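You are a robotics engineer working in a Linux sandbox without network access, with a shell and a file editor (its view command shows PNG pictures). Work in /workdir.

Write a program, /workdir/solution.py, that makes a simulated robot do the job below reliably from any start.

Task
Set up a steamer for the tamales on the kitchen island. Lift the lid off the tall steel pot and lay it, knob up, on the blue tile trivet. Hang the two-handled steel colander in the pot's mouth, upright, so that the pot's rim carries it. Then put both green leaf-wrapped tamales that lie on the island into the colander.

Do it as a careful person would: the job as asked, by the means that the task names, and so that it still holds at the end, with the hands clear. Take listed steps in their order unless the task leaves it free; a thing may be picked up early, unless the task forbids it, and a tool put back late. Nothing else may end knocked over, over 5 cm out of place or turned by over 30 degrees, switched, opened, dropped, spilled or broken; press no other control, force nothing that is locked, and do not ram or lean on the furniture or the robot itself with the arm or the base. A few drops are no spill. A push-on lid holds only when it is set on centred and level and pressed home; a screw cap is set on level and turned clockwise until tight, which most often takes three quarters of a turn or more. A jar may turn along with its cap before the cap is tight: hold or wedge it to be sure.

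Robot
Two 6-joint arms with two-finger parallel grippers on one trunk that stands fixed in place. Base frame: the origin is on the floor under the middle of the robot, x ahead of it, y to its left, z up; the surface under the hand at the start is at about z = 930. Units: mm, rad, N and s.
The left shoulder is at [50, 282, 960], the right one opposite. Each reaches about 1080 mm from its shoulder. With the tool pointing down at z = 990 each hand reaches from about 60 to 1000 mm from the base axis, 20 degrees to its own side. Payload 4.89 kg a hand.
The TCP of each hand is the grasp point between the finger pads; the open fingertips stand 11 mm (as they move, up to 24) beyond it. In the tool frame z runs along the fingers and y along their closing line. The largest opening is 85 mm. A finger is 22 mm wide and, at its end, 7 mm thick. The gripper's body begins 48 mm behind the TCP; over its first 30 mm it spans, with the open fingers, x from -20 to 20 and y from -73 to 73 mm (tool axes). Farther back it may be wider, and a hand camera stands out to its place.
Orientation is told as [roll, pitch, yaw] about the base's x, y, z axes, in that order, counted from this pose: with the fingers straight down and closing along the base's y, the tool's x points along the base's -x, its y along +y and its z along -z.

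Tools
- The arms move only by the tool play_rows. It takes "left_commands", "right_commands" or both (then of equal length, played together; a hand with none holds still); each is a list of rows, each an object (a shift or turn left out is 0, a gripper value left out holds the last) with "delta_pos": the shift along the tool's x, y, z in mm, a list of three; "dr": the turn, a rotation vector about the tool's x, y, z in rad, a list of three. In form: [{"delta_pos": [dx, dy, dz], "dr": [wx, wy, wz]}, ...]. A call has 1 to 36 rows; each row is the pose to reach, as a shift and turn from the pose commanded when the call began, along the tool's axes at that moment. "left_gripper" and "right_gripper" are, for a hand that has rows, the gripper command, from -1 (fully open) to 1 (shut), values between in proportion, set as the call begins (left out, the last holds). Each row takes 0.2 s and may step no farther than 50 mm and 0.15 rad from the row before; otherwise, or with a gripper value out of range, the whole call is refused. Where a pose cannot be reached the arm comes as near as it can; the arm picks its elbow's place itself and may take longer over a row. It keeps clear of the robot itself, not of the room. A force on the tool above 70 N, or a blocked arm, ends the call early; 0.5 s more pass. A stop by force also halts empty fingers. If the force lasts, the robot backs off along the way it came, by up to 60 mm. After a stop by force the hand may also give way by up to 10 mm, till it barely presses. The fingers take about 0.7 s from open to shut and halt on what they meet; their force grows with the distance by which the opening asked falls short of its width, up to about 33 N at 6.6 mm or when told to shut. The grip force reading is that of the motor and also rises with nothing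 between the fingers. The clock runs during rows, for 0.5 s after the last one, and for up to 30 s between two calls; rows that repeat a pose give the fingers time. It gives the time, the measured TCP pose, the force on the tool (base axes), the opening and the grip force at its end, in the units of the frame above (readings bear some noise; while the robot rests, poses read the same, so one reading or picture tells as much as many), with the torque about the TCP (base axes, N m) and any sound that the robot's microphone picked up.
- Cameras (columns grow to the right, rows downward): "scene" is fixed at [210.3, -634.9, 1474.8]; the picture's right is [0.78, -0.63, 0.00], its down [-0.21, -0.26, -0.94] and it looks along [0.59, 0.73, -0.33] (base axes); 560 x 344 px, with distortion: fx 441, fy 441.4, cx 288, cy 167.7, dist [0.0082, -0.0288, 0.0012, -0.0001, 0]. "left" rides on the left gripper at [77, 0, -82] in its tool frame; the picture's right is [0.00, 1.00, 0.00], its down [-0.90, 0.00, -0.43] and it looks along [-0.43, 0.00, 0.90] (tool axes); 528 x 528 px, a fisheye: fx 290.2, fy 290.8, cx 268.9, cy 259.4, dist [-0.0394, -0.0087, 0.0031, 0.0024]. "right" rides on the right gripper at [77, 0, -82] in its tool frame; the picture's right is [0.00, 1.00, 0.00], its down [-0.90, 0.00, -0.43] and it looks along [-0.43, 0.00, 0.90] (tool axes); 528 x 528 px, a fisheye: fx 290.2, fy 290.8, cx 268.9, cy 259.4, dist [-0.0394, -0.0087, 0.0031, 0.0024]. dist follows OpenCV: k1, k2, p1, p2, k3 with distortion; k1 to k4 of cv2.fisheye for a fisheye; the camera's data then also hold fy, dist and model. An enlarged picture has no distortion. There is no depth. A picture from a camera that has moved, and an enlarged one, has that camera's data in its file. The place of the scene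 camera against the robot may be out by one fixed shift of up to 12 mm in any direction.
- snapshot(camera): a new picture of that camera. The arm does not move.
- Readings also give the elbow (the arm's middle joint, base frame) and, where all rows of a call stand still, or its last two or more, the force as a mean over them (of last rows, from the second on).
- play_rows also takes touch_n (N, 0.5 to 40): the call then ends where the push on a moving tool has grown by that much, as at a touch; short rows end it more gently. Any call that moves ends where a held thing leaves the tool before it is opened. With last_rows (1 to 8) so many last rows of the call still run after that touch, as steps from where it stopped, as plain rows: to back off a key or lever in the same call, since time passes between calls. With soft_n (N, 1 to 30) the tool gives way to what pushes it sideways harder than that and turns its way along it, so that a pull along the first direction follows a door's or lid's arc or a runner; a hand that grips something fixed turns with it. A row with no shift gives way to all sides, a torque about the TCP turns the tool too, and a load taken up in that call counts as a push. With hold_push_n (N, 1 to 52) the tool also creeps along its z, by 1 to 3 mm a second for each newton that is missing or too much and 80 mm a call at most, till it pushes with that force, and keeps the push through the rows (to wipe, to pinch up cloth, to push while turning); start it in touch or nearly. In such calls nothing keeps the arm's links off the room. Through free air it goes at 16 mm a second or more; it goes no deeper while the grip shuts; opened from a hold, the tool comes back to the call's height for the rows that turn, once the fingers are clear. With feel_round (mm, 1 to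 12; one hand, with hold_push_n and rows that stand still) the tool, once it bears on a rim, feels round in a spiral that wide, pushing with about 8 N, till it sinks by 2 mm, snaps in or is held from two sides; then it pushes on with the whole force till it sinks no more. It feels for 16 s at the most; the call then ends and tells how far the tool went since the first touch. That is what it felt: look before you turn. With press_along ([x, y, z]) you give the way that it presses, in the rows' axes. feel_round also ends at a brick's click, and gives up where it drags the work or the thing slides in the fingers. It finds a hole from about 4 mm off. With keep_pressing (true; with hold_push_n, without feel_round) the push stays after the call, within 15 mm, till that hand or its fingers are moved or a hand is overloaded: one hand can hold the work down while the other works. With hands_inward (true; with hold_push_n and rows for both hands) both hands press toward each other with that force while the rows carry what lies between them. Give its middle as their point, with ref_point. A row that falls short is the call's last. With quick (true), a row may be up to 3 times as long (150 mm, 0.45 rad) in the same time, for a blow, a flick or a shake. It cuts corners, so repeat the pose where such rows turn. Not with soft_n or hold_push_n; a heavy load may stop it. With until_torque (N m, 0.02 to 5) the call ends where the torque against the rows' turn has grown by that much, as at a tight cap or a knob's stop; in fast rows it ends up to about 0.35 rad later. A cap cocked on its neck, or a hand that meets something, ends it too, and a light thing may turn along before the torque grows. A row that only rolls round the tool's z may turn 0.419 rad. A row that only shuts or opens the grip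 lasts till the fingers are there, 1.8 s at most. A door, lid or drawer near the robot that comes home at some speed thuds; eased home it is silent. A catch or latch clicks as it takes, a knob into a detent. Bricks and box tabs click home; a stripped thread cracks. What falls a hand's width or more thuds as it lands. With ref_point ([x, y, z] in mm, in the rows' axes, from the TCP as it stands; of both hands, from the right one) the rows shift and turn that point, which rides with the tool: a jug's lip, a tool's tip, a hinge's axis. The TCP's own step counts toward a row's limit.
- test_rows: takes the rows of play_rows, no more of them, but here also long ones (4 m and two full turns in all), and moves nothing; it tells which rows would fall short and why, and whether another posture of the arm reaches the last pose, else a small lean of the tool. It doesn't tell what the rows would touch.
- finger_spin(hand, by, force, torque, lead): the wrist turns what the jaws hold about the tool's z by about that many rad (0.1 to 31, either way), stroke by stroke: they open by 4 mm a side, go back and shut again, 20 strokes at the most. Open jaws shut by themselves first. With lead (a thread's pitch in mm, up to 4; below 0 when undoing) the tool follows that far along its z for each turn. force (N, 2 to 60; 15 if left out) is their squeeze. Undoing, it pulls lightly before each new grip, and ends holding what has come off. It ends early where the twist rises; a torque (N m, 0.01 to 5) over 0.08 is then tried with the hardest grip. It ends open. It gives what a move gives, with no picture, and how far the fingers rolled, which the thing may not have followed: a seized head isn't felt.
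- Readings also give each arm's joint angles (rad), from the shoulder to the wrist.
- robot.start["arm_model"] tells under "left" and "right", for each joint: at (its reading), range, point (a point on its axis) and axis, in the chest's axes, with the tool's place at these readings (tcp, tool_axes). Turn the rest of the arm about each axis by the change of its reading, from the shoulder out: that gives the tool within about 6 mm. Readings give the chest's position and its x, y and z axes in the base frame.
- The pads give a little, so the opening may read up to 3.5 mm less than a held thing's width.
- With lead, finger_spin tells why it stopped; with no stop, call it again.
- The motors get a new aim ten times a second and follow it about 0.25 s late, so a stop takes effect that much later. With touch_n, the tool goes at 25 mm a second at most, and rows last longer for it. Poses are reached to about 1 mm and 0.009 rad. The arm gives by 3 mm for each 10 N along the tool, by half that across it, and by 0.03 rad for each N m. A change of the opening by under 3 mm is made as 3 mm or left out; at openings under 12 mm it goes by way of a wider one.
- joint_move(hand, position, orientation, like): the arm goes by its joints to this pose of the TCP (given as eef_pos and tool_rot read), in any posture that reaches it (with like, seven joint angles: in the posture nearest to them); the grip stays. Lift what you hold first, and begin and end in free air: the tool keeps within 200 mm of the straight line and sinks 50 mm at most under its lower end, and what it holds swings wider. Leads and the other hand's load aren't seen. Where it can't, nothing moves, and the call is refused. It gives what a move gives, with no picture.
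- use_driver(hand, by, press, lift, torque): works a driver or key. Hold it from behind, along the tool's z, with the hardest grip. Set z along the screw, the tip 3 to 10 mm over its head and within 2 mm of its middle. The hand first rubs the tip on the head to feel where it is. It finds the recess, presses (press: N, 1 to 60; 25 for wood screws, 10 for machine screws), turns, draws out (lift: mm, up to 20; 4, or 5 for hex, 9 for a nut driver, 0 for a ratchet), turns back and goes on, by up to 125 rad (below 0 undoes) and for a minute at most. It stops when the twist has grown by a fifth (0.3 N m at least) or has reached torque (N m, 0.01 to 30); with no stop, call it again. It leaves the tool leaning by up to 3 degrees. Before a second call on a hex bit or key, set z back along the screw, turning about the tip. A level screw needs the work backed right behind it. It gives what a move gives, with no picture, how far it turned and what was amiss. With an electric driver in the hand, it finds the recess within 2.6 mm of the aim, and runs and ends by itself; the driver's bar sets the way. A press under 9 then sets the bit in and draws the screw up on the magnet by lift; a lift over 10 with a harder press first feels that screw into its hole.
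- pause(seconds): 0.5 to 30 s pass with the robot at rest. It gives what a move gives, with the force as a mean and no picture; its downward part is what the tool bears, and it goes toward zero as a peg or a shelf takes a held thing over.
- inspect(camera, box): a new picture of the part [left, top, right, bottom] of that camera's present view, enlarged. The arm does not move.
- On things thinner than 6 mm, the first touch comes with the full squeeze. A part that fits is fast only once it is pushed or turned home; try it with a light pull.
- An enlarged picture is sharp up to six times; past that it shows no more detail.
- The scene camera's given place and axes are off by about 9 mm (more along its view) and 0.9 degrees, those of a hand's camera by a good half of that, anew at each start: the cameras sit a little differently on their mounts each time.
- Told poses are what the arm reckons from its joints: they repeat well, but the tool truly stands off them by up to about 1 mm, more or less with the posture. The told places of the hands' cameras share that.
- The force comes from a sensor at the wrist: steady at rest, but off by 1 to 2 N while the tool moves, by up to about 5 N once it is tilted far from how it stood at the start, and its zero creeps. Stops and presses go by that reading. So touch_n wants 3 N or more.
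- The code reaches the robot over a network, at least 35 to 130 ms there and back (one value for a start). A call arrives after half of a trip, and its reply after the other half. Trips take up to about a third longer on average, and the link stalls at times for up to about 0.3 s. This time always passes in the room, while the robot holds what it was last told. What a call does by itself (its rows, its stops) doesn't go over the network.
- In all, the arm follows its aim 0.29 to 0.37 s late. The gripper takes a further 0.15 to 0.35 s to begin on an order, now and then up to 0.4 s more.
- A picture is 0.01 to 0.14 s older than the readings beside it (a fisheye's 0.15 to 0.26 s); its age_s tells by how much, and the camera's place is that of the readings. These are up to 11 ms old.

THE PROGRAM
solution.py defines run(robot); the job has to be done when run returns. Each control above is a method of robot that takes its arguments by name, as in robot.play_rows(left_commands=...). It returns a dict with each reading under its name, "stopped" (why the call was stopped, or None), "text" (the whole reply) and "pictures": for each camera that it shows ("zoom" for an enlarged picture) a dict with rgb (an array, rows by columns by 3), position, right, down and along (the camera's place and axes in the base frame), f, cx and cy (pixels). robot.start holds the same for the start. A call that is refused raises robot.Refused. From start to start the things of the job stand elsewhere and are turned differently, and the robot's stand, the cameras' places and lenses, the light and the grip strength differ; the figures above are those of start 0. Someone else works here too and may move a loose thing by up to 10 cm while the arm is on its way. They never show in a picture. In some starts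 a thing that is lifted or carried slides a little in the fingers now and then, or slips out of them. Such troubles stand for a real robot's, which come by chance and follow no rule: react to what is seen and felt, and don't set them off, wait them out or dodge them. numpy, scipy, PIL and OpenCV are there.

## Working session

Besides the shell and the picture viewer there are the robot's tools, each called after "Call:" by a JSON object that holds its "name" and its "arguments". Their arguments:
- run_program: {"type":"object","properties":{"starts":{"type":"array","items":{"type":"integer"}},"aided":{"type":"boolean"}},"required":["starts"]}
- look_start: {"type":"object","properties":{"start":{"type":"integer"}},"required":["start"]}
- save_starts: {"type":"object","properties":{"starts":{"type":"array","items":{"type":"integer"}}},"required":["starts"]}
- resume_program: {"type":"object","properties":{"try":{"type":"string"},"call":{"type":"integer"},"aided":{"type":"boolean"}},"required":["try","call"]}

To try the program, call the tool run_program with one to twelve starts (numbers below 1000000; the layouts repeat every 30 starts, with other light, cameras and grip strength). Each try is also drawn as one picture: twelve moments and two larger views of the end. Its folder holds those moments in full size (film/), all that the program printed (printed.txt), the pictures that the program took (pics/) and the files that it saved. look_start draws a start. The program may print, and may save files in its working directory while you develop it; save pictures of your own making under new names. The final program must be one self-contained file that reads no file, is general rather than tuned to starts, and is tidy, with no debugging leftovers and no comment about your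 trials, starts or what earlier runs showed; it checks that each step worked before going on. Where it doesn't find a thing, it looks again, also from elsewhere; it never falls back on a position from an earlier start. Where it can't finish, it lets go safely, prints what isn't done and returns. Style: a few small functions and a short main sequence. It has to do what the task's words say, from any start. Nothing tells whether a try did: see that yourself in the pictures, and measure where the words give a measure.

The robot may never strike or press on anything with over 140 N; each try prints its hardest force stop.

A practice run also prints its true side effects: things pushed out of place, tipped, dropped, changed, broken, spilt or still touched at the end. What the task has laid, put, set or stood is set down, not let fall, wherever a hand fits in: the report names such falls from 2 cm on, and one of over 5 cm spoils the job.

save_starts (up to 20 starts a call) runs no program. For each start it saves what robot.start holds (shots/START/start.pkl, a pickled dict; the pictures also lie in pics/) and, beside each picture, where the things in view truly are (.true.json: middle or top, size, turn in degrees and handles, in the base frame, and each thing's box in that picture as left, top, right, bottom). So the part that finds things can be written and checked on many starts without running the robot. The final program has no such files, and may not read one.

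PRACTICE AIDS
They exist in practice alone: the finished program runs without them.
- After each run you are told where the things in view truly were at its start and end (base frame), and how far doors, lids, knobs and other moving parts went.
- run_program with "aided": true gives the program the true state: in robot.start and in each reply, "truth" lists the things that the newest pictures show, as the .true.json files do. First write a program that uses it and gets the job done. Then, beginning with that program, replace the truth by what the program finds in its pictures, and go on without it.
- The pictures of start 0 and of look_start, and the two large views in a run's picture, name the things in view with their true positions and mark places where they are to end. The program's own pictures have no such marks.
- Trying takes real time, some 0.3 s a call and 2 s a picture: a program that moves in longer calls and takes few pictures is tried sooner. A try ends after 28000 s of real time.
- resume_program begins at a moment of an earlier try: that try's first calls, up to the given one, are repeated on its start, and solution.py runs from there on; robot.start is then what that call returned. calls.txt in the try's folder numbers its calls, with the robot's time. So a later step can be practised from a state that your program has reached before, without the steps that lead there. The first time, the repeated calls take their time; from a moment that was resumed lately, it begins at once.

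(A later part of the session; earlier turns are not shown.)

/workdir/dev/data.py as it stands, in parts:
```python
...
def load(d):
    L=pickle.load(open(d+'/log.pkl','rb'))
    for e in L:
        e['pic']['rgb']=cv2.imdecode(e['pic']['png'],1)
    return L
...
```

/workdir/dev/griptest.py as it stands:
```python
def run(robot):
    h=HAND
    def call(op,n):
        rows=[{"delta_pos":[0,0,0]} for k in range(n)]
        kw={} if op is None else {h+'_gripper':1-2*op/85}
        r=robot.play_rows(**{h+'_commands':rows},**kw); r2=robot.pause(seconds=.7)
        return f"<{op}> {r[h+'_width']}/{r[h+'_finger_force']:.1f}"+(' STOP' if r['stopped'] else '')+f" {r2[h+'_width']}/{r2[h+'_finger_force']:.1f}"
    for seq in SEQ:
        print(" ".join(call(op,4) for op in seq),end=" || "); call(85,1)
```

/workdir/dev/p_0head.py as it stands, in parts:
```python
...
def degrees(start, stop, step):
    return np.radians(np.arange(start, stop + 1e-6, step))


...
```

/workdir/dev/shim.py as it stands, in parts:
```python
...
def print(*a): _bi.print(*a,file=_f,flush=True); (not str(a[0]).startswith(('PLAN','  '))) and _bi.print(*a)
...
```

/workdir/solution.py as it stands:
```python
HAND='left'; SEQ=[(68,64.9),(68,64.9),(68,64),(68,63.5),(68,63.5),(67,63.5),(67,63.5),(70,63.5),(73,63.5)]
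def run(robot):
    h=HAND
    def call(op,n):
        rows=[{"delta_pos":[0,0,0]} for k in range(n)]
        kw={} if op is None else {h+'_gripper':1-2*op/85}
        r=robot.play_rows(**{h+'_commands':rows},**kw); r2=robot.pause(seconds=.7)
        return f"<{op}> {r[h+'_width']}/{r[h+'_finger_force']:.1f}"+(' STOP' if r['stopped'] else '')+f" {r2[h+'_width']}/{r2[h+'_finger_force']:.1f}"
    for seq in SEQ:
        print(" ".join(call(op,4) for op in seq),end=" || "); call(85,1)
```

Call:
{"name": "resume_program", "arguments": {"try": "019_start33", "call": 74}}

```text
start 33: the program ran to its end; ended at 226 s after 54 calls; force stops 0; side effects: tamal broken; picture: runs/029_start33/film.png
truly, at the start (base frame, mm): stock pot lid middle [889.0, 80.0, 1123.0], turned 86.0 degrees; tile trivet middle [889.0, 361.0, 934.0], turned -23.0 degrees; colander middle [487.0, 78.0, 992.0], turned -70.0 degrees; stock pot middle [889.0, 80.0, 1016.0], turned 86.0 degrees; leaf-wrapped tamal middle [473.0, -198.0, 944.0], turned -166.0 degrees; leaf-wrapped tamal middle [808.0, -157.0, 944.0], turned -87.0 degrees
truly, at the end (base frame, mm): stock pot lid middle [885.0, 360.0, 965.0], turned 82.0 degrees; tile trivet middle [889.0, 361.0, 934.0], turned -23.0 degrees; colander middle [889.0, 82.0, 1087.0], turned -109.0 degrees; stock pot middle [889.0, 81.0, 1016.0], turned 86.0 degrees; leaf-wrapped tamal middle [474.0, -198.0, 944.0], turned -166.0 degrees; leaf-wrapped tamal middle [808.0, -157.0, 944.0], turned -87.0 degrees
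<68> 67.5/2.9 67.5/2.8 <64.9> 66.4/0.0 STOP 66.4/0.0 || <68> 68.3/0.0 68.3/0.0 <64.9> 65.1/0.2 65.1/0.1 || <68> 68.3/0.0 68.3/0.1 <64> 64.5/0.8 64.5/0.4 || <68> 68.3/0.0 68.3/0.2 <63.5> 63.7/1.0 63.7/0.7 || <68> 68.3/0.0 68.3/0.1 <63.5> 63.7/0.6 63.7/1.5 || <67> 67.2/0.1 67.2/0.0 <63.5> 63.7/1.0 63.7/1.3 || <67> 67.2/0.0 67.2/0.0 <63.5> 63.7/1.4 63.7/0.8 || <70> 70.5/0.0 70.5/0.1 <63.5> 63.7/0.9 63.7/1.2 || <73> 73.2/0.0 73.2/0.0 <63.5> 63.7/0.9 63.7/1.6 ||
```

```bash
cd /workdir && cat > dev/filmtest.py <<'E'
import time, numpy as np, cv2, pickle
def run(robot):
    h=HAND; o='right' if h=='left' else 'left'
    out=[]
    for k,ask in enumerate(ASKS):
        first=robot.snapshot(camera=h)['pictures'][h]['rgb']
        t0=robot.pause(seconds=.5)['clock']
        r=robot.play_rows(**{h+'_commands':[{"delta_pos":[0,0,0]}],o+'_commands':[{"delta_pos":[0,0,20*(-1)**(k+1)]}],h+'_gripper':1-2*ask/85})
        print(ask,round(r['clock']-t0,1),r[h+'_width'],r[h+'_finger_force'],r['stopped'],end=' ')
        ims=[first]+[robot.snapshot(camera=h)['pictures'][h]['rgb'] for k in range(N)]
        r=robot.pause(seconds=.5); print(round(r['clock']-t0,1),r[h+'_width'],r[h+'_finger_force'],r['stopped'])
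        ims.append(robot.snapshot(camera=h)['pictures'][h]['rgb'])
        out.append((ask,r[h+'_width'],ims))
        robot.play_rows(**{h+'_commands':[{"delta_pos":[0,0,0]}],h+'_gripper':-1})
    pickle.dump(out,open('frames.pkl','wb'))
E
(echo "HAND='left'; ASKS=[67,63.5]; N=20"; cat dev/filmtest.py) > solution.py
```

```text
(no output)
```

Call:
{"name": "resume_program", "arguments": {"try": "019_start33", "call": 74}}

```text
start 33: the program ran to its end; ended at 159 s after 52 calls; force stops 0; side effects: none; picture: runs/030_start33/film.png
truly, at the start (base frame, mm): stock pot lid middle [889.0, 80.0, 1123.0], turned 86.0 degrees; tile trivet middle [889.0, 361.0, 934.0], turned -23.0 degrees; colander middle [487.0, 78.0, 992.0], turned -70.0 degrees; stock pot middle [889.0, 80.0, 1016.0], turned 86.0 degrees; leaf-wrapped tamal middle [473.0, -198.0, 944.0], turned -166.0 degrees; leaf-wrapped tamal middle [808.0, -157.0, 944.0], turned -87.0 degrees
truly, at the end (base frame, mm): stock pot lid middle [885.0, 360.0, 965.0], turned 82.0 degrees; tile trivet middle [889.0, 361.0, 934.0], turned -23.0 degrees; colander middle [889.0, 82.0, 1087.0], turned -109.0 degrees; stock pot middle [889.0, 81.0, 1016.0], turned 86.0 degrees; leaf-wrapped tamal middle [473.0, -198.0, 944.0], turned -166.0 degrees; leaf-wrapped tamal middle [808.0, -157.0, 944.0], turned -87.0 degrees
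67 1.6 66.7 4.2 None 4.1 66.7 4.7 None
63.5 1.6 65.6 8.5 None 4.0 65.6 8.6 None
```

```bash
cd /workdir && (echo "HAND='left'; ASKS=[63.5]*12; N=0"; cat dev/filmtest.py) > solution.py
```

```text
(no output)
```

Call:
{"name": "resume_program", "arguments": {"try": "019_start33", "call": 74}}

```text
start 33: the program ran to its end; ended at 210 s after 72 calls; force stops 0; side effects: tamal broken; picture: runs/031_start33/film.png
truly, at the start (base frame, mm): stock pot lid middle [889.0, 80.0, 1123.0], turned 86.0 degrees; tile trivet middle [889.0, 361.0, 934.0], turned -23.0 degrees; colander middle [487.0, 78.0, 992.0], turned -70.0 degrees; stock pot middle [889.0, 80.0, 1016.0], turned 86.0 degrees; leaf-wrapped tamal middle [473.0, -198.0, 944.0], turned -166.0 degrees; leaf-wrapped tamal middle [808.0, -157.0, 944.0], turned -87.0 degrees
truly, at the end (base frame, mm): stock pot lid middle [885.0, 360.0, 965.0], turned 82.0 degrees; tile trivet middle [889.0, 361.0, 934.0], turned -23.0 degrees; colander middle [889.0, 82.0, 1087.0], turned -109.0 degrees; stock pot middle [889.0, 81.0, 1016.0], turned 86.0 degrees; leaf-wrapped tamal middle [473.0, -198.0, 944.0], turned -166.0 degrees; leaf-wrapped tamal middle [808.0, -157.0, 944.0], turned -87.0 degrees
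63.5 1.6 58.1 17.5 None 2.7 63.2 0.6 None
63.5 1.7 63.2 0.5 None 2.7 63.2 0.2 None
63.5 1.6 63.2 0.5 None 2.7 63.2 0.2 None
63.5 1.6 63.2 0.7 None 2.7 63.2 0.1 None
63.5 1.7 63.2 0.1 None 2.7 63.2 0.1 None
63.5 1.6 63.2 0.4 None 2.7 63.2 0.4 None
63.5 1.6 63.2 0.2 None 2.7 63.2 0.0 None
63.5 1.6 63.2 0.5 None 2.7 63.2 0.1 None
63.5 1.6 63.2 0.2 None 2.7 63.2 0.5 None
63.5 1.6 63.2 0.7 None 2.6 63.2 0.4 None
63.5 1.6 63.2 0.3 None 2.6 63.2 0.3 None
63.5 1.6 63.2 0.1 None 2.7 63.2 0.1 None
```

```bash
cd /workdir && (echo "HAND='left'; SEQ=[(67,)]+[(63.5,)]*12"; cat dev/griptest.py) > solution.py
```

```text
(no output)
```

Call:
{"name": "resume_program", "arguments": {"try": "019_start33", "call": 74}}

```text
start 33: the program ran to its end; ended at 225 s after 52 calls; force stops 0; side effects: none; picture: runs/032_start33/film.png
truly, at the start (base frame, mm): stock pot lid middle [889.0, 80.0, 1123.0], turned 86.0 degrees; tile trivet middle [889.0, 361.0, 934.0], turned -23.0 degrees; colander middle [487.0, 78.0, 992.0], turned -70.0 degrees; stock pot middle [889.0, 80.0, 1016.0], turned 86.0 degrees; leaf-wrapped tamal middle [473.0, -198.0, 944.0], turned -166.0 degrees; leaf-wrapped tamal middle [808.0, -157.0, 944.0], turned -87.0 degrees
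truly, at the end (base frame, mm): stock pot lid middle [885.0, 360.0, 965.0], turned 82.0 degrees; tile trivet middle [889.0, 361.0, 934.0], turned -23.0 degrees; colander middle [889.0, 82.0, 1087.0], turned -109.0 degrees; stock pot middle [889.0, 81.0, 1016.0], turned 86.0 degrees; leaf-wrapped tamal middle [476.0, -197.0, 944.0], turned -166.0 degrees; leaf-wrapped tamal middle [808.0, -157.0, 944.0], turned -87.0 degrees
<67> 66.7/4.1 66.7/4.0 || <63.5> 65.6/8.9 65.6/8.7 || <63.5> 65.6/9.0 65.6/8.7 || <63.5> 65.6/8.2 65.6/8.3 || <63.5> 65.6/8.0 65.6/8.1 || <63.5> 65.6/8.4 65.6/8.5 || <63.5> 65.6/8.1 65.6/8.6 || <63.5> 65.6/8.3 65.6/8.2 || <63.5> 65.6/8.3 65.6/9.1 || <63.5> 65.6/8.7 65.6/8.0 || <63.5> 65.6/8.6 65.6/8.5 || <63.5> 65.6/8.0 65.6/8.5 || <63.5> 65.6/8.5 65.6/8.6 ||
```

```bash
cd /workdir && (echo "HAND='left'; SEQ=[(75,),(63.5,),(63.5,)]"; cat dev/griptest.py) > solution.py
```

```text
(no output)
```

Call:
{"name": "resume_program", "arguments": {"try": "019_start33", "call": 74}}

```text
start 33: the program ran to its end; ended at 164 s after 12 calls; force stops 0; side effects: none; picture: runs/033_start33/film.png
truly, at the start (base frame, mm): stock pot lid middle [889.0, 80.0, 1123.0], turned 86.0 degrees; tile trivet middle [889.0, 361.0, 934.0], turned -23.0 degrees; colander middle [487.0, 78.0, 992.0], turned -70.0 degrees; stock pot middle [889.0, 80.0, 1016.0], turned 86.0 degrees; leaf-wrapped tamal middle [473.0, -198.0, 944.0], turned -166.0 degrees; leaf-wrapped tamal middle [808.0, -157.0, 944.0], turned -87.0 degrees
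truly, at the end (base frame, mm): stock pot lid middle [885.0, 360.0, 965.0], turned 82.0 degrees; tile trivet middle [889.0, 361.0, 934.0], turned -23.0 degrees; colander middle [889.0, 82.0, 1087.0], turned -109.0 degrees; stock pot middle [889.0, 81.0, 1016.0], turned 86.0 degrees; leaf-wrapped tamal middle [473.0, -198.0, 944.0], turned -166.0 degrees; leaf-wrapped tamal middle [808.0, -157.0, 944.0], turned -87.0 degrees
<75> 75.6/0.1 75.6/0.1 || <63.5> 65.6/8.1 65.6/8.0 || <63.5> 65.6/8.1 65.6/8.5 ||
```

```bash
cd /workdir && (echo "HAND='left'; SEQ=[(69.5,),(63.5,),(63.5,)]"; cat dev/griptest.py) > solution.py
```

```text
(no output)
```

Call:
{"name": "resume_program", "arguments": {"try": "019_start33", "call": 74}}

```text
start 33: the program ran to its end; ended at 164 s after 12 calls; force stops 0; side effects: none; picture: runs/034_start33/film.png
truly, at the start (base frame, mm): stock pot lid middle [889.0, 80.0, 1123.0], turned 86.0 degrees; tile trivet middle [889.0, 361.0, 934.0], turned -23.0 degrees; colander middle [487.0, 78.0, 992.0], turned -70.0 degrees; stock pot middle [889.0, 80.0, 1016.0], turned 86.0 degrees; leaf-wrapped tamal middle [473.0, -198.0, 944.0], turned -166.0 degrees; leaf-wrapped tamal middle [808.0, -157.0, 944.0], turned -87.0 degrees
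truly, at the end (base frame, mm): stock pot lid middle [885.0, 360.0, 965.0], turned 82.0 degrees; tile trivet middle [889.0, 361.0, 934.0], turned -23.0 degrees; colander middle [889.0, 82.0, 1087.0], turned -109.0 degrees; stock pot middle [889.0, 81.0, 1016.0], turned 86.0 degrees; leaf-wrapped tamal middle [473.0, -198.0, 944.0], turned -166.0 degrees; leaf-wrapped tamal middle [808.0, -157.0, 944.0], turned -87.0 degrees
<69.5> 69.7/0.2 69.7/0.9 || <63.5> 65.6/8.1 65.6/8.0 || <63.5> 65.6/8.2 65.6/8.5 ||
```

```bash
cd /workdir && cat > dev/griptest.py <<'E'
def run(robot):
    h=HAND
    def call(op,n):
        if op<0: robot.pause(seconds=-op); return f"rest{-op}"
        rows=[{"delta_pos":[0,0,0]} for k in range(n)]
        kw={} if op is None else {h+'_gripper':1-2*op/85}
        t0=robot.pause(seconds=.5)['clock'] if TIMED else 0
        r=robot.play_rows(**{h+'_commands':rows},**kw); r2=robot.pause(seconds=.7)
        return f"<{op}> "+(f"{r['clock']-t0:.1f}s " if TIMED else '')+f"{r[h+'_width']}/{r[h+'_finger_force']:.1f}"+(' STOP' if r['stopped'] else '')+f" {r2[h+'_width']}/{r2[h+'_finger_force']:.1f}"
    for seq in SEQ:
        print(" ".join(call(op,4) for op in seq),end=" || "); call(85,1)
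TIMED=False
E
(echo "HAND='left'; SEQ=[(75,),(-25,63.5),(-25,63.5),(-25,63.5),(-10,63.5),(-5,63.5)]"; cat dev/griptest.py) > solution.py
```

```text
(no output)
```

Call:
{"name": "resume_program", "arguments": {"try": "019_start33", "call": 74}}

```text
start 33: the program ran to its end; ended at 274 s after 29 calls; force stops 0; side effects: none; picture: runs/035_start33/film.png
truly, at the start (base frame, mm): stock pot lid middle [889.0, 80.0, 1123.0], turned 86.0 degrees; tile trivet middle [889.0, 361.0, 934.0], turned -23.0 degrees; colander middle [487.0, 78.0, 992.0], turned -70.0 degrees; stock pot middle [889.0, 80.0, 1016.0], turned 86.0 degrees; leaf-wrapped tamal middle [473.0, -198.0, 944.0], turned -166.0 degrees; leaf-wrapped tamal middle [808.0, -157.0, 944.0], turned -87.0 degrees
truly, at the end (base frame, mm): stock pot lid middle [885.0, 360.0, 965.0], turned 82.0 degrees; tile trivet middle [889.0, 361.0, 934.0], turned -23.0 degrees; colander middle [889.0, 82.0, 1087.0], turned -109.0 degrees; stock pot middle [889.0, 81.0, 1016.0], turned 86.0 degrees; leaf-wrapped tamal middle [474.0, -198.0, 944.0], turned -166.0 degrees; leaf-wrapped tamal middle [808.0, -157.0, 944.0], turned -87.0 degrees
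<75> 75.6/0.1 75.6/0.1 || rest25 <63.5> 65.6/8.0 65.6/8.5 || rest25 <63.5> 65.6/8.1 65.6/8.6 || rest25 <63.5> 65.6/8.2 65.6/8.3 || rest10 <63.5> 65.6/8.6 65.6/8.2 || rest5 <63.5> 65.6/8.1 65.6/8.1 ||
```

```bash
cd /workdir && (echo "HAND='left'; SEQ=[(-1.37,63.5),(63.5,)]"; cat dev/griptest.py) > solution.py
```

```text
(no output)
```

Call:
{"name": "resume_program", "arguments": {"try": "019_start33", "call": 74}}

```text
start 33: the program ran to its end; ended at 160 s after 9 calls; force stops 0; side effects: tamal broken; picture: runs/036_start33/film.png
truly, at the start (base frame, mm): stock pot lid middle [889.0, 80.0, 1123.0], turned 86.0 degrees; tile trivet middle [889.0, 361.0, 934.0], turned -23.0 degrees; colander middle [487.0, 78.0, 992.0], turned -70.0 degrees; stock pot middle [889.0, 80.0, 1016.0], turned 86.0 degrees; leaf-wrapped tamal middle [473.0, -198.0, 944.0], turned -166.0 degrees; leaf-wrapped tamal middle [808.0, -157.0, 944.0], turned -87.0 degrees
truly, at the end (base frame, mm): stock pot lid middle [885.0, 360.0, 965.0], turned 82.0 degrees; tile trivet middle [889.0, 361.0, 934.0], turned -23.0 degrees; colander middle [889.0, 82.0, 1087.0], turned -109.0 degrees; stock pot middle [889.0, 81.0, 1016.0], turned 86.0 degrees; leaf-wrapped tamal middle [473.0, -198.0, 944.0], turned -166.0 degrees; leaf-wrapped tamal middle [808.0, -157.0, 944.0], turned -87.0 degrees
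rest1.37 <63.5> 64.0/0.1 STOP 64.0/0.1 || <63.5> 64.0/0.1 64.0/0.0 ||
```

```bash
cd /workdir && cat > solution.py <<'E'
def run(robot):
    h='left'
    def call(op,n=4,z=0):
        rows=[{"delta_pos":[0,0,z*(k+1)/n]} for k in range(n)]
        kw={} if op is None else {h+'_gripper':1-2*op/85}
        r=robot.play_rows(**{h+'_commands':rows},**kw); r2=robot.pause(seconds=.7)
        print(f"<{op}> {r[h+'_width']}/{r[h+'_finger_force']:.1f}"+(' STOP' if r['stopped'] else '')+f" {r2[h+'_width']}/{r2[h+'_finger_force']:.1f}",end=' | ')
    print(robot.start['left_width'])
    call(75);call(85);call(63.5);call(85);print()
    call(85);call(85);call(85);call(63.5);call(85);print()
    call(None,4,-60);call(34);call(85);call(None,4,60);call(63.5);call(85);print()
    call(None,4,-60);call(0);call(34);call(85);call(85);call(None,4,60);call(63.5);call(85);print()
E
grep -n "" runs/019_start33/calls.txt | sed -n '58,76p' | tr '\n' ' '; python3 - <<'E'
import pickle
C=pickle.load(open('/workdir/runs/019_start33/calls.pkl','rb'))
for h in ('left','right'):
  print(h,[(c['n'],round((1-c['kw'][h+'_gripper'])*42.5,1),c['now'][h+'_width']) for c in C if h+'_gripper' in c['kw']])
E
```

```text
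58:58 109.8 s play_rows 59:59 111.9 s play_rows 60:60 112.9 s play_rows 61:61 114.8 s play_rows 62:62 122.7 s play_rows 63:63 123.8 s pause 64:64 123.8 s snapshot 65:65 125.0 s pause 66:66 125.0 s snapshot 67:67 137.4 s play_rows 68:68 139.7 s play_rows 69:69 140.8 s pause 70:70 140.8 s snapshot 71:71 142.5 s play_rows 72:72 145.1 s play_rows 73:73 146.1 s pause 74:74 146.2 s snapshot 75:75 148.6 s play_rows 76:76 149.5 s play_rows left [(4, 85.0, 85.3), (17, 75.0, 75.3), (24, 0.0, 36.5), (34, 62.0, 62.4), (37, 85.0, 85.3), (42, 44.0, 44.8), (49, 0.0, 6.8), (59, 34.0, 34.3), (62, 85.0, 84.8), (67, 85.0, 84.8), (68, 85.0, 84.8), (75, 63.5, 63.7), (77, 60.4, 60.5), (81, 80.0, 79.9), (86, 85.0, 84.8), (87, 85.0, 84.8), (121, 85.0, 84.8), (128, 63.5, 64.0), (130, 60.4, 59.9), (140, 80.0, 80.7), (145, 85.0, 85.3), (150, 85.0, 85.3), (151, 85.0, 85.3), (158, 63.5, 63.7), (160, 60.4, 59.9), (170, 80.0, 80.7), (175, 85.0, 85.3), (176, 85.0, 85.3)]
right [(10, 85.0, 85.3), (92, 85.0, 85.3), (93, 85.0, 85.3), (100, 63.5, 64.0), (102, 60.4, 60.8), (112, 80.0, 80.5), (115, 85.0, 85.3), (116, 85.0, 85.3)]
```

Call:
{"name": "resume_program", "arguments": {"try": "019_start33", "call": 74}}

```text
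start 33: the program ran to its end; ended at 219 s after 46 calls; force stops 0; side effects: tamal broken; picture: runs/037_start33/film.png
truly, at the start (base frame, mm): stock pot lid middle [889.0, 80.0, 1123.0], turned 86.0 degrees; tile trivet middle [889.0, 361.0, 934.0], turned -23.0 degrees; colander middle [487.0, 78.0, 992.0], turned -70.0 degrees; stock pot middle [889.0, 80.0, 1016.0], turned 86.0 degrees; leaf-wrapped tamal middle [473.0, -198.0, 944.0], turned -166.0 degrees; leaf-wrapped tamal middle [808.0, -157.0, 944.0], turned -87.0 degrees
truly, at the end (base frame, mm): stock pot lid middle [885.0, 360.0, 965.0], turned 82.0 degrees; tile trivet middle [889.0, 361.0, 934.0], turned -23.0 degrees; colander middle [889.0, 82.0, 1087.0], turned -109.0 degrees; stock pot middle [889.0, 81.0, 1016.0], turned 86.0 degrees; leaf-wrapped tamal middle [474.0, -198.0, 944.0], turned -166.0 degrees; leaf-wrapped tamal middle [808.0, -157.0, 944.0], turned -87.0 degrees
84.8
<75> 75.6/0.1 75.6/0.1 | <85> 85.3/0.1 85.3/0.1 | <63.5> 65.6/8.1 65.6/8.0 | <85> 85.3/0.1 85.3/0.1 | 
<85> 85.3/0.0 85.3/0.1 | <85> 85.3/0.0 85.3/0.1 | <85> 85.3/0.2 85.3/0.0 | <63.5> 65.6/8.5 65.6/8.8 | <85> 85.3/0.1 85.3/0.0 | 
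<None> 85.3/0.1 85.3/0.1 | <34> 34.3/0.0 34.3/0.1 | <85> 85.3/0.0 85.3/0.1 | <None> 85.3/0.1 85.3/0.0 | <63.5> 64.0/0.0 STOP 64.0/0.3 | <85> 84.8/0.0 84.8/0.0 | 
<None> 84.8/0.1 84.8/0.0 | <0> 0.0/30.8 0.0/30.5 | <34> 34.0/0.1 34.0/0.1 | <85> 85.3/0.1 85.3/0.0 | <85> 85.3/0.0 85.3/0.1 | <None> 85.3/0.0 85.3/0.0 | <63.5> 63.7/1.1 63.7/0.5 | <85> 85.3/0.0 85.3/0.1 |
```

```bash
cd /workdir
cat > solution.py <<'E'
def run(robot):
    h='left'
    def call(op,n=4,z=0):
        rows=[{"delta_pos":[0,0,z*(k+1)/n]} for k in range(n)]
        kw={} if op is None else {h+'_gripper':1-2*op/85}
        r=robot.play_rows(**{h+'_commands':rows},**kw); r2=robot.pause(seconds=.7)
        if op==63.5: print(f"<{op}> {r[h+'_width']}/{r[h+'_finger_force']:.1f}"+(' STOP' if r['stopped'] else '')+f" {r2[h+'_width']}/{r2[h+'_finger_force']:.1f}")
        else: print(op or ('up' if z<0 else 'down'),end=' ')
    U,D=(None,4,-60),(None,4,60)
    for seq in [[75,63.5],[U,34,85,D,75,85,63.5],[U,34,85,D,75,85,63.5],[U,34,85,D,75,63.5],[U,34,85,D,75,63.5],[U,D,63.5],[U,34,85,75,85,D,63.5],[U,34,85,D,63.5]]:
        for s in seq+[85]: call(*s) if isinstance(s,tuple) else call(s)
E
```

```text
(no output)
```

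Call:
{"name": "resume_program", "arguments": {"try": "019_start33", "call": 74}}

```text
start 33: the program ran to its end; ended at 311 s after 102 calls; force stops 0; side effects: none; picture: runs/038_start33/film.png
truly, at the start (base frame, mm): stock pot lid middle [889.0, 80.0, 1123.0], turned 86.0 degrees; tile trivet middle [889.0, 361.0, 934.0], turned -23.0 degrees; colander middle [487.0, 78.0, 992.0], turned -70.0 degrees; stock pot middle [889.0, 80.0, 1016.0], turned 86.0 degrees; leaf-wrapped tamal middle [473.0, -198.0, 944.0], turned -166.0 degrees; leaf-wrapped tamal middle [808.0, -157.0, 944.0], turned -87.0 degrees
truly, at the end (base frame, mm): stock pot lid middle [885.0, 360.0, 965.0], turned 82.0 degrees; tile trivet middle [889.0, 361.0, 934.0], turned -23.0 degrees; colander middle [889.0, 82.0, 1087.0], turned -109.0 degrees; stock pot middle [889.0, 81.0, 1016.0], turned 86.0 degrees; leaf-wrapped tamal middle [473.0, -197.0, 944.0], turned -166.0 degrees; leaf-wrapped tamal middle [808.0, -157.0, 944.0], turned -87.0 degrees
75 <63.5> 64.5/1.1 STOP 64.5/1.7
85 up 34 85 down 75 85 <63.5> 63.2/4.0 63.2/3.5
85 up 34 85 down 75 85 <63.5> 63.2/3.4 63.2/3.8
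85 up 34 85 down 75 <63.5> 63.2/4.1 63.2/3.7
85 up 34 85 down 75 <63.5> 64.0/2.5 64.0/2.3
85 up down <63.5> 62.9/4.3 62.9/4.3
85 up 34 85 75 85 down <63.5> 63.2/4.3 63.2/4.3
85 up 34 85 down <63.5> 64.0/2.3 64.0/2.6
85
```

```bash
cd /workdir && cat > dev/geom.py <<'E'
import pickle,sys,glob,os,numpy as np
from scipy.spatial.transform import Rotation as Ro
rows=[]
for d in sorted(sum((glob.glob('runs/'+p) for p in sys.argv[1:]),[])):
    if not os.path.exists(d+'/calls.pkl'): continue
    C=pickle.load(open(d+'/calls.pkl','rb'))
    for h in ('left','right'):
        asked=85;T=None
        for i,c in enumerate(C):
            g=c['kw'].get(h+'_gripper'); a=None if g is None else (1-g)*42.5
            if a is not None and 63<a<64.1 and asked>72 and T:
                n=C[i-1]['now']; p=np.array(n[h+'_eef_pos']); R=Ro.from_euler('xyz',n[h+'_tool_rot']).as_matrix()@np.diag([-1,1,-1])
                t=min([t for t in T if 'tamal' in t['name']],key=lambda t:np.linalg.norm(t['centre']-p),default=None)
                if t is None or np.linalg.norm(t['centre']-p)>60: asked=a; continue
                A=Ro.from_euler('z',t['yaw'],degrees=True).as_matrix(); r=A.T@R; q=(p-t['centre'])@A
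                s=np.sign(r[0,2]) or 1
                y=r[:,1]*np.sign(r[1,1])
                seq=[f"{x['now'][h+'_width']}/{x['now'][h+'_finger_force']:.0f}" for x in C[i:i+6] if x['fresh']]
                rows.append((C[i+1]['now'][h+'_width']-a,f"{d[5:]} {h[0]} lean {np.degrees(np.arccos(-r[2,2])):.0f} skew {np.degrees(np.arcsin(y[0])):.1f} roll {np.degrees(np.arcsin(y[2])):.1f} along {s*q[0]:.0f} side {q[1]:.1f} z {q[2]:.0f}  {' '.join(seq)}"))
            if a is not None: asked=a
            if c['truth']: T=c['truth']
for r in sorted(rows): print(f'{r[0]:.1f}',r[1])
E
python3 dev/geom.py '008*' '019*'
```

```text
-0.3 019_start44 r lean 32 skew -0.2 roll 0.1 along -5 side 1.8 z 9  63.2/0 63.2/0 60.4/0 60.4/1 80.4/0 80.4/0
-0.3 019_start44 r lean 32 skew 0.1 roll 0.2 along -3 side 1.0 z 9  63.2/0 63.2/0 60.4/0 60.4/1 80.4/0 80.4/0
-0.3 019_start44 r lean 32 skew 0.5 roll 0.1 along -5 side 0.9 z 9  63.2/1 63.2/0 60.4/1 60.4/0 80.4/0 80.4/0
0.2 019_start33 l lean 20 skew 0.4 roll -0.0 along -4 side -0.0 z 8  63.7/0 63.7/0 60.5/5 60.5/5 59.9/4 58.9/0
0.2 019_start33 l lean 32 skew 0.2 roll -0.1 along -5 side 2.8 z 9  63.7/0 63.7/1 59.9/6 59.9/6 59.9/6 59.9/6
0.5 019_start33 l lean 20 skew -0.6 roll -0.4 along -5 side -1.2 z 8  64.0/1 64.0/1 59.9/8 59.9/7 59.9/7 59.9/7
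0.5 019_start33 r lean 8 skew -0.1 roll -0.2 along -4 side 0.8 z 7  64.0/0 64.0/0 60.8/6 60.8/5 60.5/5 60.5/5
0.5 019_start44 l lean 14 skew 1.0 roll -0.1 along -6 side 1.5 z 8  64.0/0 64.0/0 60.8/1 60.8/0 80.0/0 80.0/0
0.5 019_start44 l lean 26 skew 0.8 roll -0.0 along -6 side 1.1 z 9  64.0/0 64.0/0 60.8/0 60.8/1 80.0/0 80.0/0
0.5 019_start44 l lean 26 skew 2.6 roll 0.2 along -6 side 0.3 z 9  64.0/2 64.0/1 60.4/0 60.8/1 80.0/0 80.0/0
0.5 019_start44 l lean 38 skew -0.1 roll 0.1 along -7 side 0.7 z 8  64.0/0 64.0/0 60.8/0 60.8/0 80.0/0 80.0/0
0.9 019_start44 r lean 26 skew -0.7 roll -0.0 along -4 side 2.4 z 9  64.4/0 64.4/0 61.6/4 61.6/5 61.2/3 61.2/4
1.5 008_start1 r lean 20 skew -0.0 roll 0.4 along -3 side 0.0 z 8  65.5/8 65.5/9 65.5/8 65.5/8
1.7 019_start44 r lean 32 skew 5.0 roll -0.0 along -6 side -0.5 z 9  65.2/6 65.2/6 64.8/5 60.4/0 60.4/0 60.4/0
1.8 019_start34 l lean 14 skew 0.1 roll -0.1 along -3 side 0.7 z 8  65.3/11 65.3/11 65.3/10 64.6/10 64.6/11
1.8 019_start34 l lean 26 skew -0.2 roll -0.0 along -7 side -0.7 z 9  65.3/11 65.3/11 65.3/10 65.3/10 65.3/10
1.8 019_start34 l lean 26 skew 0.1 roll -0.4 along -7 side -1.0 z 8  65.3/10 65.3/10 65.3/9 62.1/0 80.0/0 80.0/0
1.9 008_start2 l lean 14 skew -0.3 roll 0.0 along -2 side -0.2 z 8  65.9/7 65.9/7 65.9/7 65.9/6
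1.9 008_start3 l lean 20 skew 0.1 roll -0.3 along -4 side -0.3 z 9  65.9/8 65.9/8 65.9/8 65.9/8
1.9 008_start3 r lean 26 skew -0.0 roll -0.0 along -4 side 0.0 z 8  66.6/8 65.9/8 65.9/9 65.9/8 65.9/8
1.9 008_start5 l lean 20 skew -0.3 roll 0.1 along -3 side -0.6 z 8  65.9/6 65.9/7 65.9/6 65.9/6
1.9 008_start5 l lean 20 skew 0.1 roll -0.1 along -3 side -0.5 z 9  65.9/6 65.9/6 65.9/5 65.9/6
1.9 008_start5 r lean 20 skew -0.1 roll -0.0 along -2 side -0.8 z 8  65.9/6 65.9/7 65.9/6 64.0/0 80.0/0 80.0/0
1.9 008_start5 r lean 20 skew 0.2 roll 0.1 along -3 side -0.2 z 8  65.9/7 65.9/6 65.9/6 64.0/0 80.0/0 80.0/0
1.9 008_start8 r lean 26 skew -0.1 roll 0.2 along -3 side -0.6 z 10  65.9/5 65.9/5 65.9/4 65.9/5
2.0 008_start0 l lean 14 skew 0.2 roll 0.1 along -2 side 0.1 z 8  66.0/8 66.0/9 66.0/8 66.0/8
2.0 008_start0 l lean 26 skew -0.1 roll 0.0 along -4 side 0.1 z 9  66.0/8 66.0/8 66.0/7 66.0/8
2.0 008_start0 r lean 20 skew -0.0 roll 0.1 along -3 side -0.1 z 9  66.0/8 66.0/8 66.0/8 66.0/8
2.0 008_start1 l lean 14 skew -0.0 roll 0.1 along -2 side -0.4 z 7  66.0/8 66.0/8 66.0/8 66.0/8
2.0 008_start1 l lean 26 skew 0.4 roll -0.3 along -4 side 0.0 z 8  66.0/8 66.0/8 65.5/8 65.5/7
2.0 008_start7 l lean 20 skew -0.2 roll -0.1 along -3 side -0.0 z 8  66.0/8 66.0/8 66.0/6 66.0/7
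2.1 019_start41 r lean 20 skew 0.6 roll -0.2 along -5 side -0.6 z 8  65.6/8 65.6/9 65.2/8 65.2/8 65.2/7
2.1 019_start41 r lean 26 skew -0.3 roll -0.1 along -5 side -1.5 z 8  65.6/8 65.6/8 65.6/8 65.2/8 65.2/8
2.1 019_start43 l lean 20 skew 0.0 roll -0.3 along -5 side -1.4 z 8  65.6/9 65.6/10 65.6/8 65.6/8 65.6/9
2.1 019_start47 l lean 26 skew -0.4 roll -0.0 along -8 side 0.2 z 9  65.6/8 65.6/8 65.6/8 65.6/8 65.6/8
2.1 019_start47 l lean 26 skew 0.2 roll -0.1 along -3 side 1.6 z 8  65.6/9 65.6/9 65.6/8 65.6/8 65.6/7
2.2 019_start40 l lean 26 skew -0.4 roll -0.5 along -4 side -0.5 z 9  65.7/11 65.7/11 65.7/11 65.7/10 65.7/10
2.2 019_start40 l lean 26 skew 0.0 roll -0.5 along -5 side 0.6 z 8  65.7/10 65.7/9 65.7/9 65.7/9 65.7/10
2.4 008_start4 l lean 14 skew -0.0 roll -0.4 along -2 side -0.4 z 8  66.4/6 66.4/6 66.4/5 66.4/5
2.4 008_start4 l lean 26 skew -0.0 roll 0.3 along -4 side 0.2 z 9  66.4/6 66.4/6 66.0/6 66.0/5
2.4 008_start4 r lean 10 skew -0.1 roll 0.1 along -1 side 0.3 z 8  66.4/5 66.4/6 66.4/5 66.4/5
2.4 008_start6 r lean 20 skew -0.1 roll -0.3 along -3 side -0.0 z 9  66.4/6 66.4/7 65.9/6 65.9/6
2.4 008_start6 r lean 26 skew -0.1 roll -0.3 along -4 side -0.1 z 9  66.4/6 66.4/6 65.9/6 65.9/6
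2.4 008_start8 r lean 14 skew 0.2 roll -0.1 along -2 side -0.3 z 8  66.4/6 66.4/6 65.9/5 65.9/5
2.4 019_start34 r lean 10 skew -1.5 roll 0.0 along -0 side 4.4 z 7  65.9/10 65.9/10 65.6/10 65.6/10 65.6/10
2.4 019_start36 r lean 32 skew 0.8 roll -0.0 along -5 side 0.2 z 9  65.9/7 65.9/6 65.9/6 65.9/6 65.9/6
2.4 019_start39 l lean 26 skew -0.2 roll 0.1 along -7 side -0.7 z 9  65.9/10 65.9/11 65.9/8 65.5/10 65.5/9
2.4 019_start39 r lean 20 skew 0.6 roll -0.0 along -4 side 0.7 z 8  65.9/9 65.9/10 65.9/9 63.4/0 80.3/0 80.3/0
2.4 019_start46 l lean 20 skew 0.3 roll -0.0 along -6 side 0.8 z 8  65.9/7 65.9/7 65.9/7 65.9/7 65.9/7
2.5 008_start9 l lean 20 skew -0.2 roll -0.2 along -3 side 0.6 z 9  66.5/6 66.5/5 66.0/5 66.5/5
2.5 008_start9 l lean 32 skew -0.0 roll 0.1 along -5 side 0.8 z 8  66.5/5 66.5/6 66.5/5 66.5/5
2.5 008_start9 r lean 20 skew -0.4 roll -0.2 along -3 side -0.1 z 8  66.5/6 66.5/6 66.5/6 66.5/5
2.5 019_start38 r lean 14 skew 0.1 roll -0.1 along -2 side 1.0 z 8  66.0/10 66.0/10 65.5/9 65.5/9 65.5/9
2.5 019_start43 l lean 20 skew 1.0 roll 0.1 along -5 side 1.5 z 8  66.0/9 66.0/10 65.6/8 65.6/8 65.6/8
2.5 019_start44 r lean 32 skew 3.5 roll -0.2 along -4 side 0.1 z 9  66.0/13 66.0/13 63.6/0 60.4/0 60.4/0 60.4/0
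2.6 019_start31 l lean 26 skew -0.1 roll -0.2 along -5 side 0.0 z 9  66.1/10 66.1/9 65.5/10 65.5/10 65.5/9
2.6 019_start31 l lean 26 skew 0.7 roll 0.3 along -6 side 0.0 z 9  66.1/10 66.1/10 66.1/9 66.1/9 66.1/9
2.7 019_start39 l lean 38 skew 0.4 roll -0.1 along -8 side -0.4 z 8  66.2/9 66.2/8 65.9/8 62.3/0 80.3/0 80.3/0
2.9 019_start46 r lean 32 skew 0.6 roll -0.0 along -8 side 1.2 z 9  66.4/7 66.4/7 65.9/6 65.9/6 65.9/6
3.1 019_start36 r lean 32 skew 2.1 roll 0.1 along -4 side -2.8 z 9  66.9/8 66.6/8 66.6/7 66.6/7 66.6/8
3.3 008_start7 r lean 56 skew -3.8 roll -0.0 along -9 side -0.1 z 8  67.7/11 67.3/12 67.3/11 67.3/10 80.9/0 80.9/0
3.7 008_start7 r lean 50 skew -4.2 roll 0.3 along -8 side -1.3 z 8  67.7/14 67.7/14 67.7/14 67.7/13 79.9/0 79.9/0
3.7 019_start31 r lean 20 skew 3.8 roll 0.3 along -6 side 0.1 z 8  67.2/14 67.2/14 67.2/13 67.2/13 67.2/13
3.7 019_start44 l lean 26 skew -7.5 roll 0.1 along -7 side 1.4 z 9  67.2/17 67.2/18 66.8/17 66.8/16 66.8/17
4.0 008_start7 r lean 56 skew -7.8 roll -0.2 along -8 side -0.8 z 8  68.3/15 68.0/14 65.7/8 66.0/8 80.5/0 80.5/0
4.2 019_start39 l lean 26 skew -4.5 roll -0.3 along -5 side -1.7 z 8  67.7/13 67.7/14 67.7/12 65.9/10 65.9/10
4.5 008_start8 r lean 27 skew -8.1 roll -4.0 along -4 side 0.4 z 12  68.5/14 68.5/14 67.2/10 66.4/6 66.4/7
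4.5 019_start40 r lean 20 skew -8.6 roll 0.1 along -3 side -0.2 z 9  68.0/27 68.0/26 68.0/26 68.0/26 68.0/26 68.0/26
4.6 008_start7 r lean 56 skew -7.8 roll 0.2 along -8 side -1.8 z 8  69.3/16 68.6/15 68.3/14 68.3/13 68.3/13 80.9/0
4.8 008_start2 r lean 26 skew -7.6 roll 0.3 along -4 side -1.0 z 9  68.8/16 68.8/15 67.6/12 67.6/13
5.2 008_start1 r lean 26 skew 7.6 roll -0.1 along -4 side -0.5 z 9  69.2/19 69.2/20 68.8/18 68.5/20
5.6 008_start7 r lean 56 skew -7.9 roll 4.2 along -8 side -1.7 z 10  70.0/17 69.6/17 69.6/16 69.6/16 79.9/0 79.9/0
5.7 019_start31 r lean 26 skew -8.5 roll -0.1 along -2 side 0.2 z 9  69.2/23 69.2/22 68.9/21 68.3/20 68.3/20 68.3/20
```

```bash
cd /workdir && cat > dev/skewtest.py <<'E'
import numpy as np
from scipy.spatial.transform import Rotation as Ro
def run(robot):
    h=HAND; st={'r':robot.start}
    def call(op,n=4,z=0,turn=0):
        R=Ro.from_euler('xyz',st['r'][h+'_tool_rot']).as_matrix()@np.diag([-1,1,-1])
        rows=[{"delta_pos":[0,0,z*(k+1)/n],"dr":(R[2]*np.radians(turn)*(k+1)/n).tolist()} for k in range(n)]
        kw={} if op is None else {h+'_gripper':1-2*op/85}
        r=robot.play_rows(**{h+'_commands':rows},**kw); st['r']=r2=robot.pause(seconds=.7)
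        if op and 55<op<68: print(f"<{op}> {r[h+'_width']}/{r[h+'_finger_force']:.1f}"+(' STOP' if r['stopped'] else '')+f" {r2[h+'_width']}/{r2[h+'_finger_force']:.1f}")
        else: print(op or (f't{turn}' if turn else 'up' if z<0 else 'down'),end=' ')
    U,D=(None,4,-60),(None,4,60); T=lambda a:(None,4,0,a)
    for seq in eval(SEQ):
        for s in seq+[85]: call(*s) if isinstance(s,tuple) else call(s)
E
(echo "HAND='left'; SEQ='[[T(5),63.5],[T(-10),75,63.5],[T(10),U,34,85,D,63.5],[T(-10),U,34,85,D,63.5],[T(10),75,63.5],[T(-10),80,63.5],[T(5),63.5],[63.5]]'"; cat dev/skewtest.py) > solution.py
```

```text
(no output)
```

Call:
{"name": "resume_program", "arguments": {"try": "019_start33", "call": 74}}

```text
start 33: the program ran to its end; ended at 254 s after 68 calls; force stops 0; side effects: tamal broken; picture: runs/039_start33/film.png
truly, at the start (base frame, mm): stock pot lid middle [889.0, 80.0, 1123.0], turned 86.0 degrees; tile trivet middle [889.0, 361.0, 934.0], turned -23.0 degrees; colander middle [487.0, 78.0, 992.0], turned -70.0 degrees; stock pot middle [889.0, 80.0, 1016.0], turned 86.0 degrees; leaf-wrapped tamal middle [473.0, -198.0, 944.0], turned -166.0 degrees; leaf-wrapped tamal middle [808.0, -157.0, 944.0], turned -87.0 degrees
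truly, at the end (base frame, mm): stock pot lid middle [885.0, 360.0, 965.0], turned 82.0 degrees; tile trivet middle [889.0, 361.0, 934.0], turned -23.0 degrees; colander middle [889.0, 82.0, 1087.0], turned -109.0 degrees; stock pot middle [889.0, 81.0, 1016.0], turned 86.0 degrees; leaf-wrapped tamal middle [473.0, -198.0, 944.0], turned -168.0 degrees; leaf-wrapped tamal middle [808.0, -157.0, 944.0], turned -87.0 degrees
t5 <63.5> 64.8/0.0 STOP 64.8/0.0
85 t-10 75 <63.5> 64.0/1.7 64.0/2.3
85 t10 up 34 85 down <63.5> 62.9/2.7 62.9/2.7
85 t-10 up 34 85 down <63.5> 64.0/2.0 64.0/1.8
85 t10 75 <63.5> 63.7/1.3 63.7/1.9
85 t-10 80 <63.5> 64.0/2.2 64.0/2.1
85 t5 <63.5> 63.7/0.3 63.2/0.2
85 <63.5> 63.7/0.4 63.7/0.1
85
```

```bash
cd /workdir && cat > solution.py <<'E'
import numpy as np, pickle
def run(robot):
    h='left'; out=[]
    def call(op,n=4,z=0):
        rows=[{"delta_pos":[0,0,z*(k+1)/n]} for k in range(n)]
        kw={} if op is None else {h+'_gripper':1-2*op/85}
        return robot.play_rows(**{h+'_commands':rows},**kw)
    def film(ask):
        call(None,2,-12)
        t0=robot.pause(seconds=.5)['clock']
        r=call(ask,1,12); print(round(r['clock']-t0,1),r[h+'_width'],r[h+'_finger_force'],r['stopped'],end=' ')
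        ims=[robot.snapshot(camera=h)['pictures'][h] for k in range(16)]
        r=robot.pause(seconds=.5); print(round(r['clock']-t0,1),r[h+'_width'],r[h+'_finger_force'],r['stopped'],[p['age_s'] for p in ims[:3]])
        ims.append(robot.snapshot(camera=h)['pictures'][h]); call(85); ims.append(robot.snapshot(camera=h)['pictures'][h])
        out.append((r[h+'_width'],[p['rgb'] for p in ims]))
    film(63.5); film(63.5)
    pickle.dump(out,open('frames.pkl','wb'))
E
```

```text
(no output)
```

Call:
{"name": "resume_program", "arguments": {"try": "019_start33", "call": 74}}

```text
start 33: the program ran to its end; ended at 163 s after 46 calls; force stops 0; side effects: tamal broken; picture: runs/040_start33/film.png
truly, at the start (base frame, mm): stock pot lid middle [889.0, 80.0, 1123.0], turned 86.0 degrees; tile trivet middle [889.0, 361.0, 934.0], turned -23.0 degrees; colander middle [487.0, 78.0, 992.0], turned -70.0 degrees; stock pot middle [889.0, 80.0, 1016.0], turned 86.0 degrees; leaf-wrapped tamal middle [473.0, -198.0, 944.0], turned -166.0 degrees; leaf-wrapped tamal middle [808.0, -157.0, 944.0], turned -87.0 degrees
truly, at the end (base frame, mm): stock pot lid middle [885.0, 360.0, 965.0], turned 82.0 degrees; tile trivet middle [889.0, 361.0, 934.0], turned -23.0 degrees; colander middle [889.0, 82.0, 1087.0], turned -109.0 degrees; stock pot middle [889.0, 81.0, 1016.0], turned 86.0 degrees; leaf-wrapped tamal middle [474.0, -197.0, 944.0], turned -166.0 degrees; leaf-wrapped tamal middle [808.0, -157.0, 944.0], turned -87.0 degrees
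1.6 58.9 18.9 None 3.7 63.7 0.3 None [0.234, 0.238, 0.231]
1.6 63.7 0.4 None 3.7 63.7 0.8 None [0.229, 0.232, 0.225]
```

```bash
cd /workdir && (echo "HAND='left'; SEQ='[[75,85,63.5],[U,D,63.5],[U,34,85,D,75,85,63.5],[U,34,85,D,75,85,63.5],[U,75,85,D,63.5],[U,34,85,75,85,D,63.5],[U,34,75,85,D,63.5],[80,85,63.5],[U,55,85,D,63.5],[U,45,85,D,63.5],[80,63.5],[U,34,85,D,63.5],[75,63.5]]'"; cat dev/skewtest.py) > solution.py
```

```text
(no output)
```

Call:
{"name": "resume_program", "arguments": {"try": "019_start33", "call": 74}}

```text
start 33: the program ran to its end; ended at 380 s after 146 calls; force stops 0; side effects: tamal broken; picture: runs/041_start33/film.png
truly, at the start (base frame, mm): stock pot lid middle [889.0, 80.0, 1123.0], turned 86.0 degrees; tile trivet middle [889.0, 361.0, 934.0], turned -23.0 degrees; colander middle [487.0, 78.0, 992.0], turned -70.0 degrees; stock pot middle [889.0, 80.0, 1016.0], turned 86.0 degrees; leaf-wrapped tamal middle [473.0, -198.0, 944.0], turned -166.0 degrees; leaf-wrapped tamal middle [808.0, -157.0, 944.0], turned -87.0 degrees
truly, at the end (base frame, mm): stock pot lid middle [885.0, 360.0, 965.0], turned 82.0 degrees; tile trivet middle [889.0, 361.0, 934.0], turned -23.0 degrees; colander middle [889.0, 82.0, 1087.0], turned -109.0 degrees; stock pot middle [889.0, 81.0, 1016.0], turned 86.0 degrees; leaf-wrapped tamal middle [474.0, -198.0, 944.0], turned -166.0 degrees; leaf-wrapped tamal middle [808.0, -157.0, 944.0], turned -87.0 degrees
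75 85 <63.5> 65.6/8.1 65.6/8.0
85 up down <63.5> 65.6/8.2 65.6/9.0
85 up 34 85 down 75 85 <63.5> 63.7/0.0 STOP 63.7/0.0
85 up 34 85 down 75 85 <63.5> 64.0/0.0 64.0/0.1
85 up 75 85 down <63.5> 64.0/0.1 64.0/0.0
85 up 34 85 75 85 down <63.5> 63.7/1.3 63.7/0.5
85 up 34 75 85 down <63.5> 64.0/0.1 64.0/0.1
85 80 85 <63.5> 64.0/0.1 64.0/0.0
85 up 55 85 down <63.5> 64.0/0.0 64.0/0.0
85 up 45 85 down <63.5> 64.0/0.0 64.0/0.1
85 80 <63.5> 64.0/0.0 64.0/0.2
85 up 34 85 down <63.5> 63.7/0.1 63.7/0.3
85 75 <63.5> 63.7/0.4 63.7/0.6
85
```

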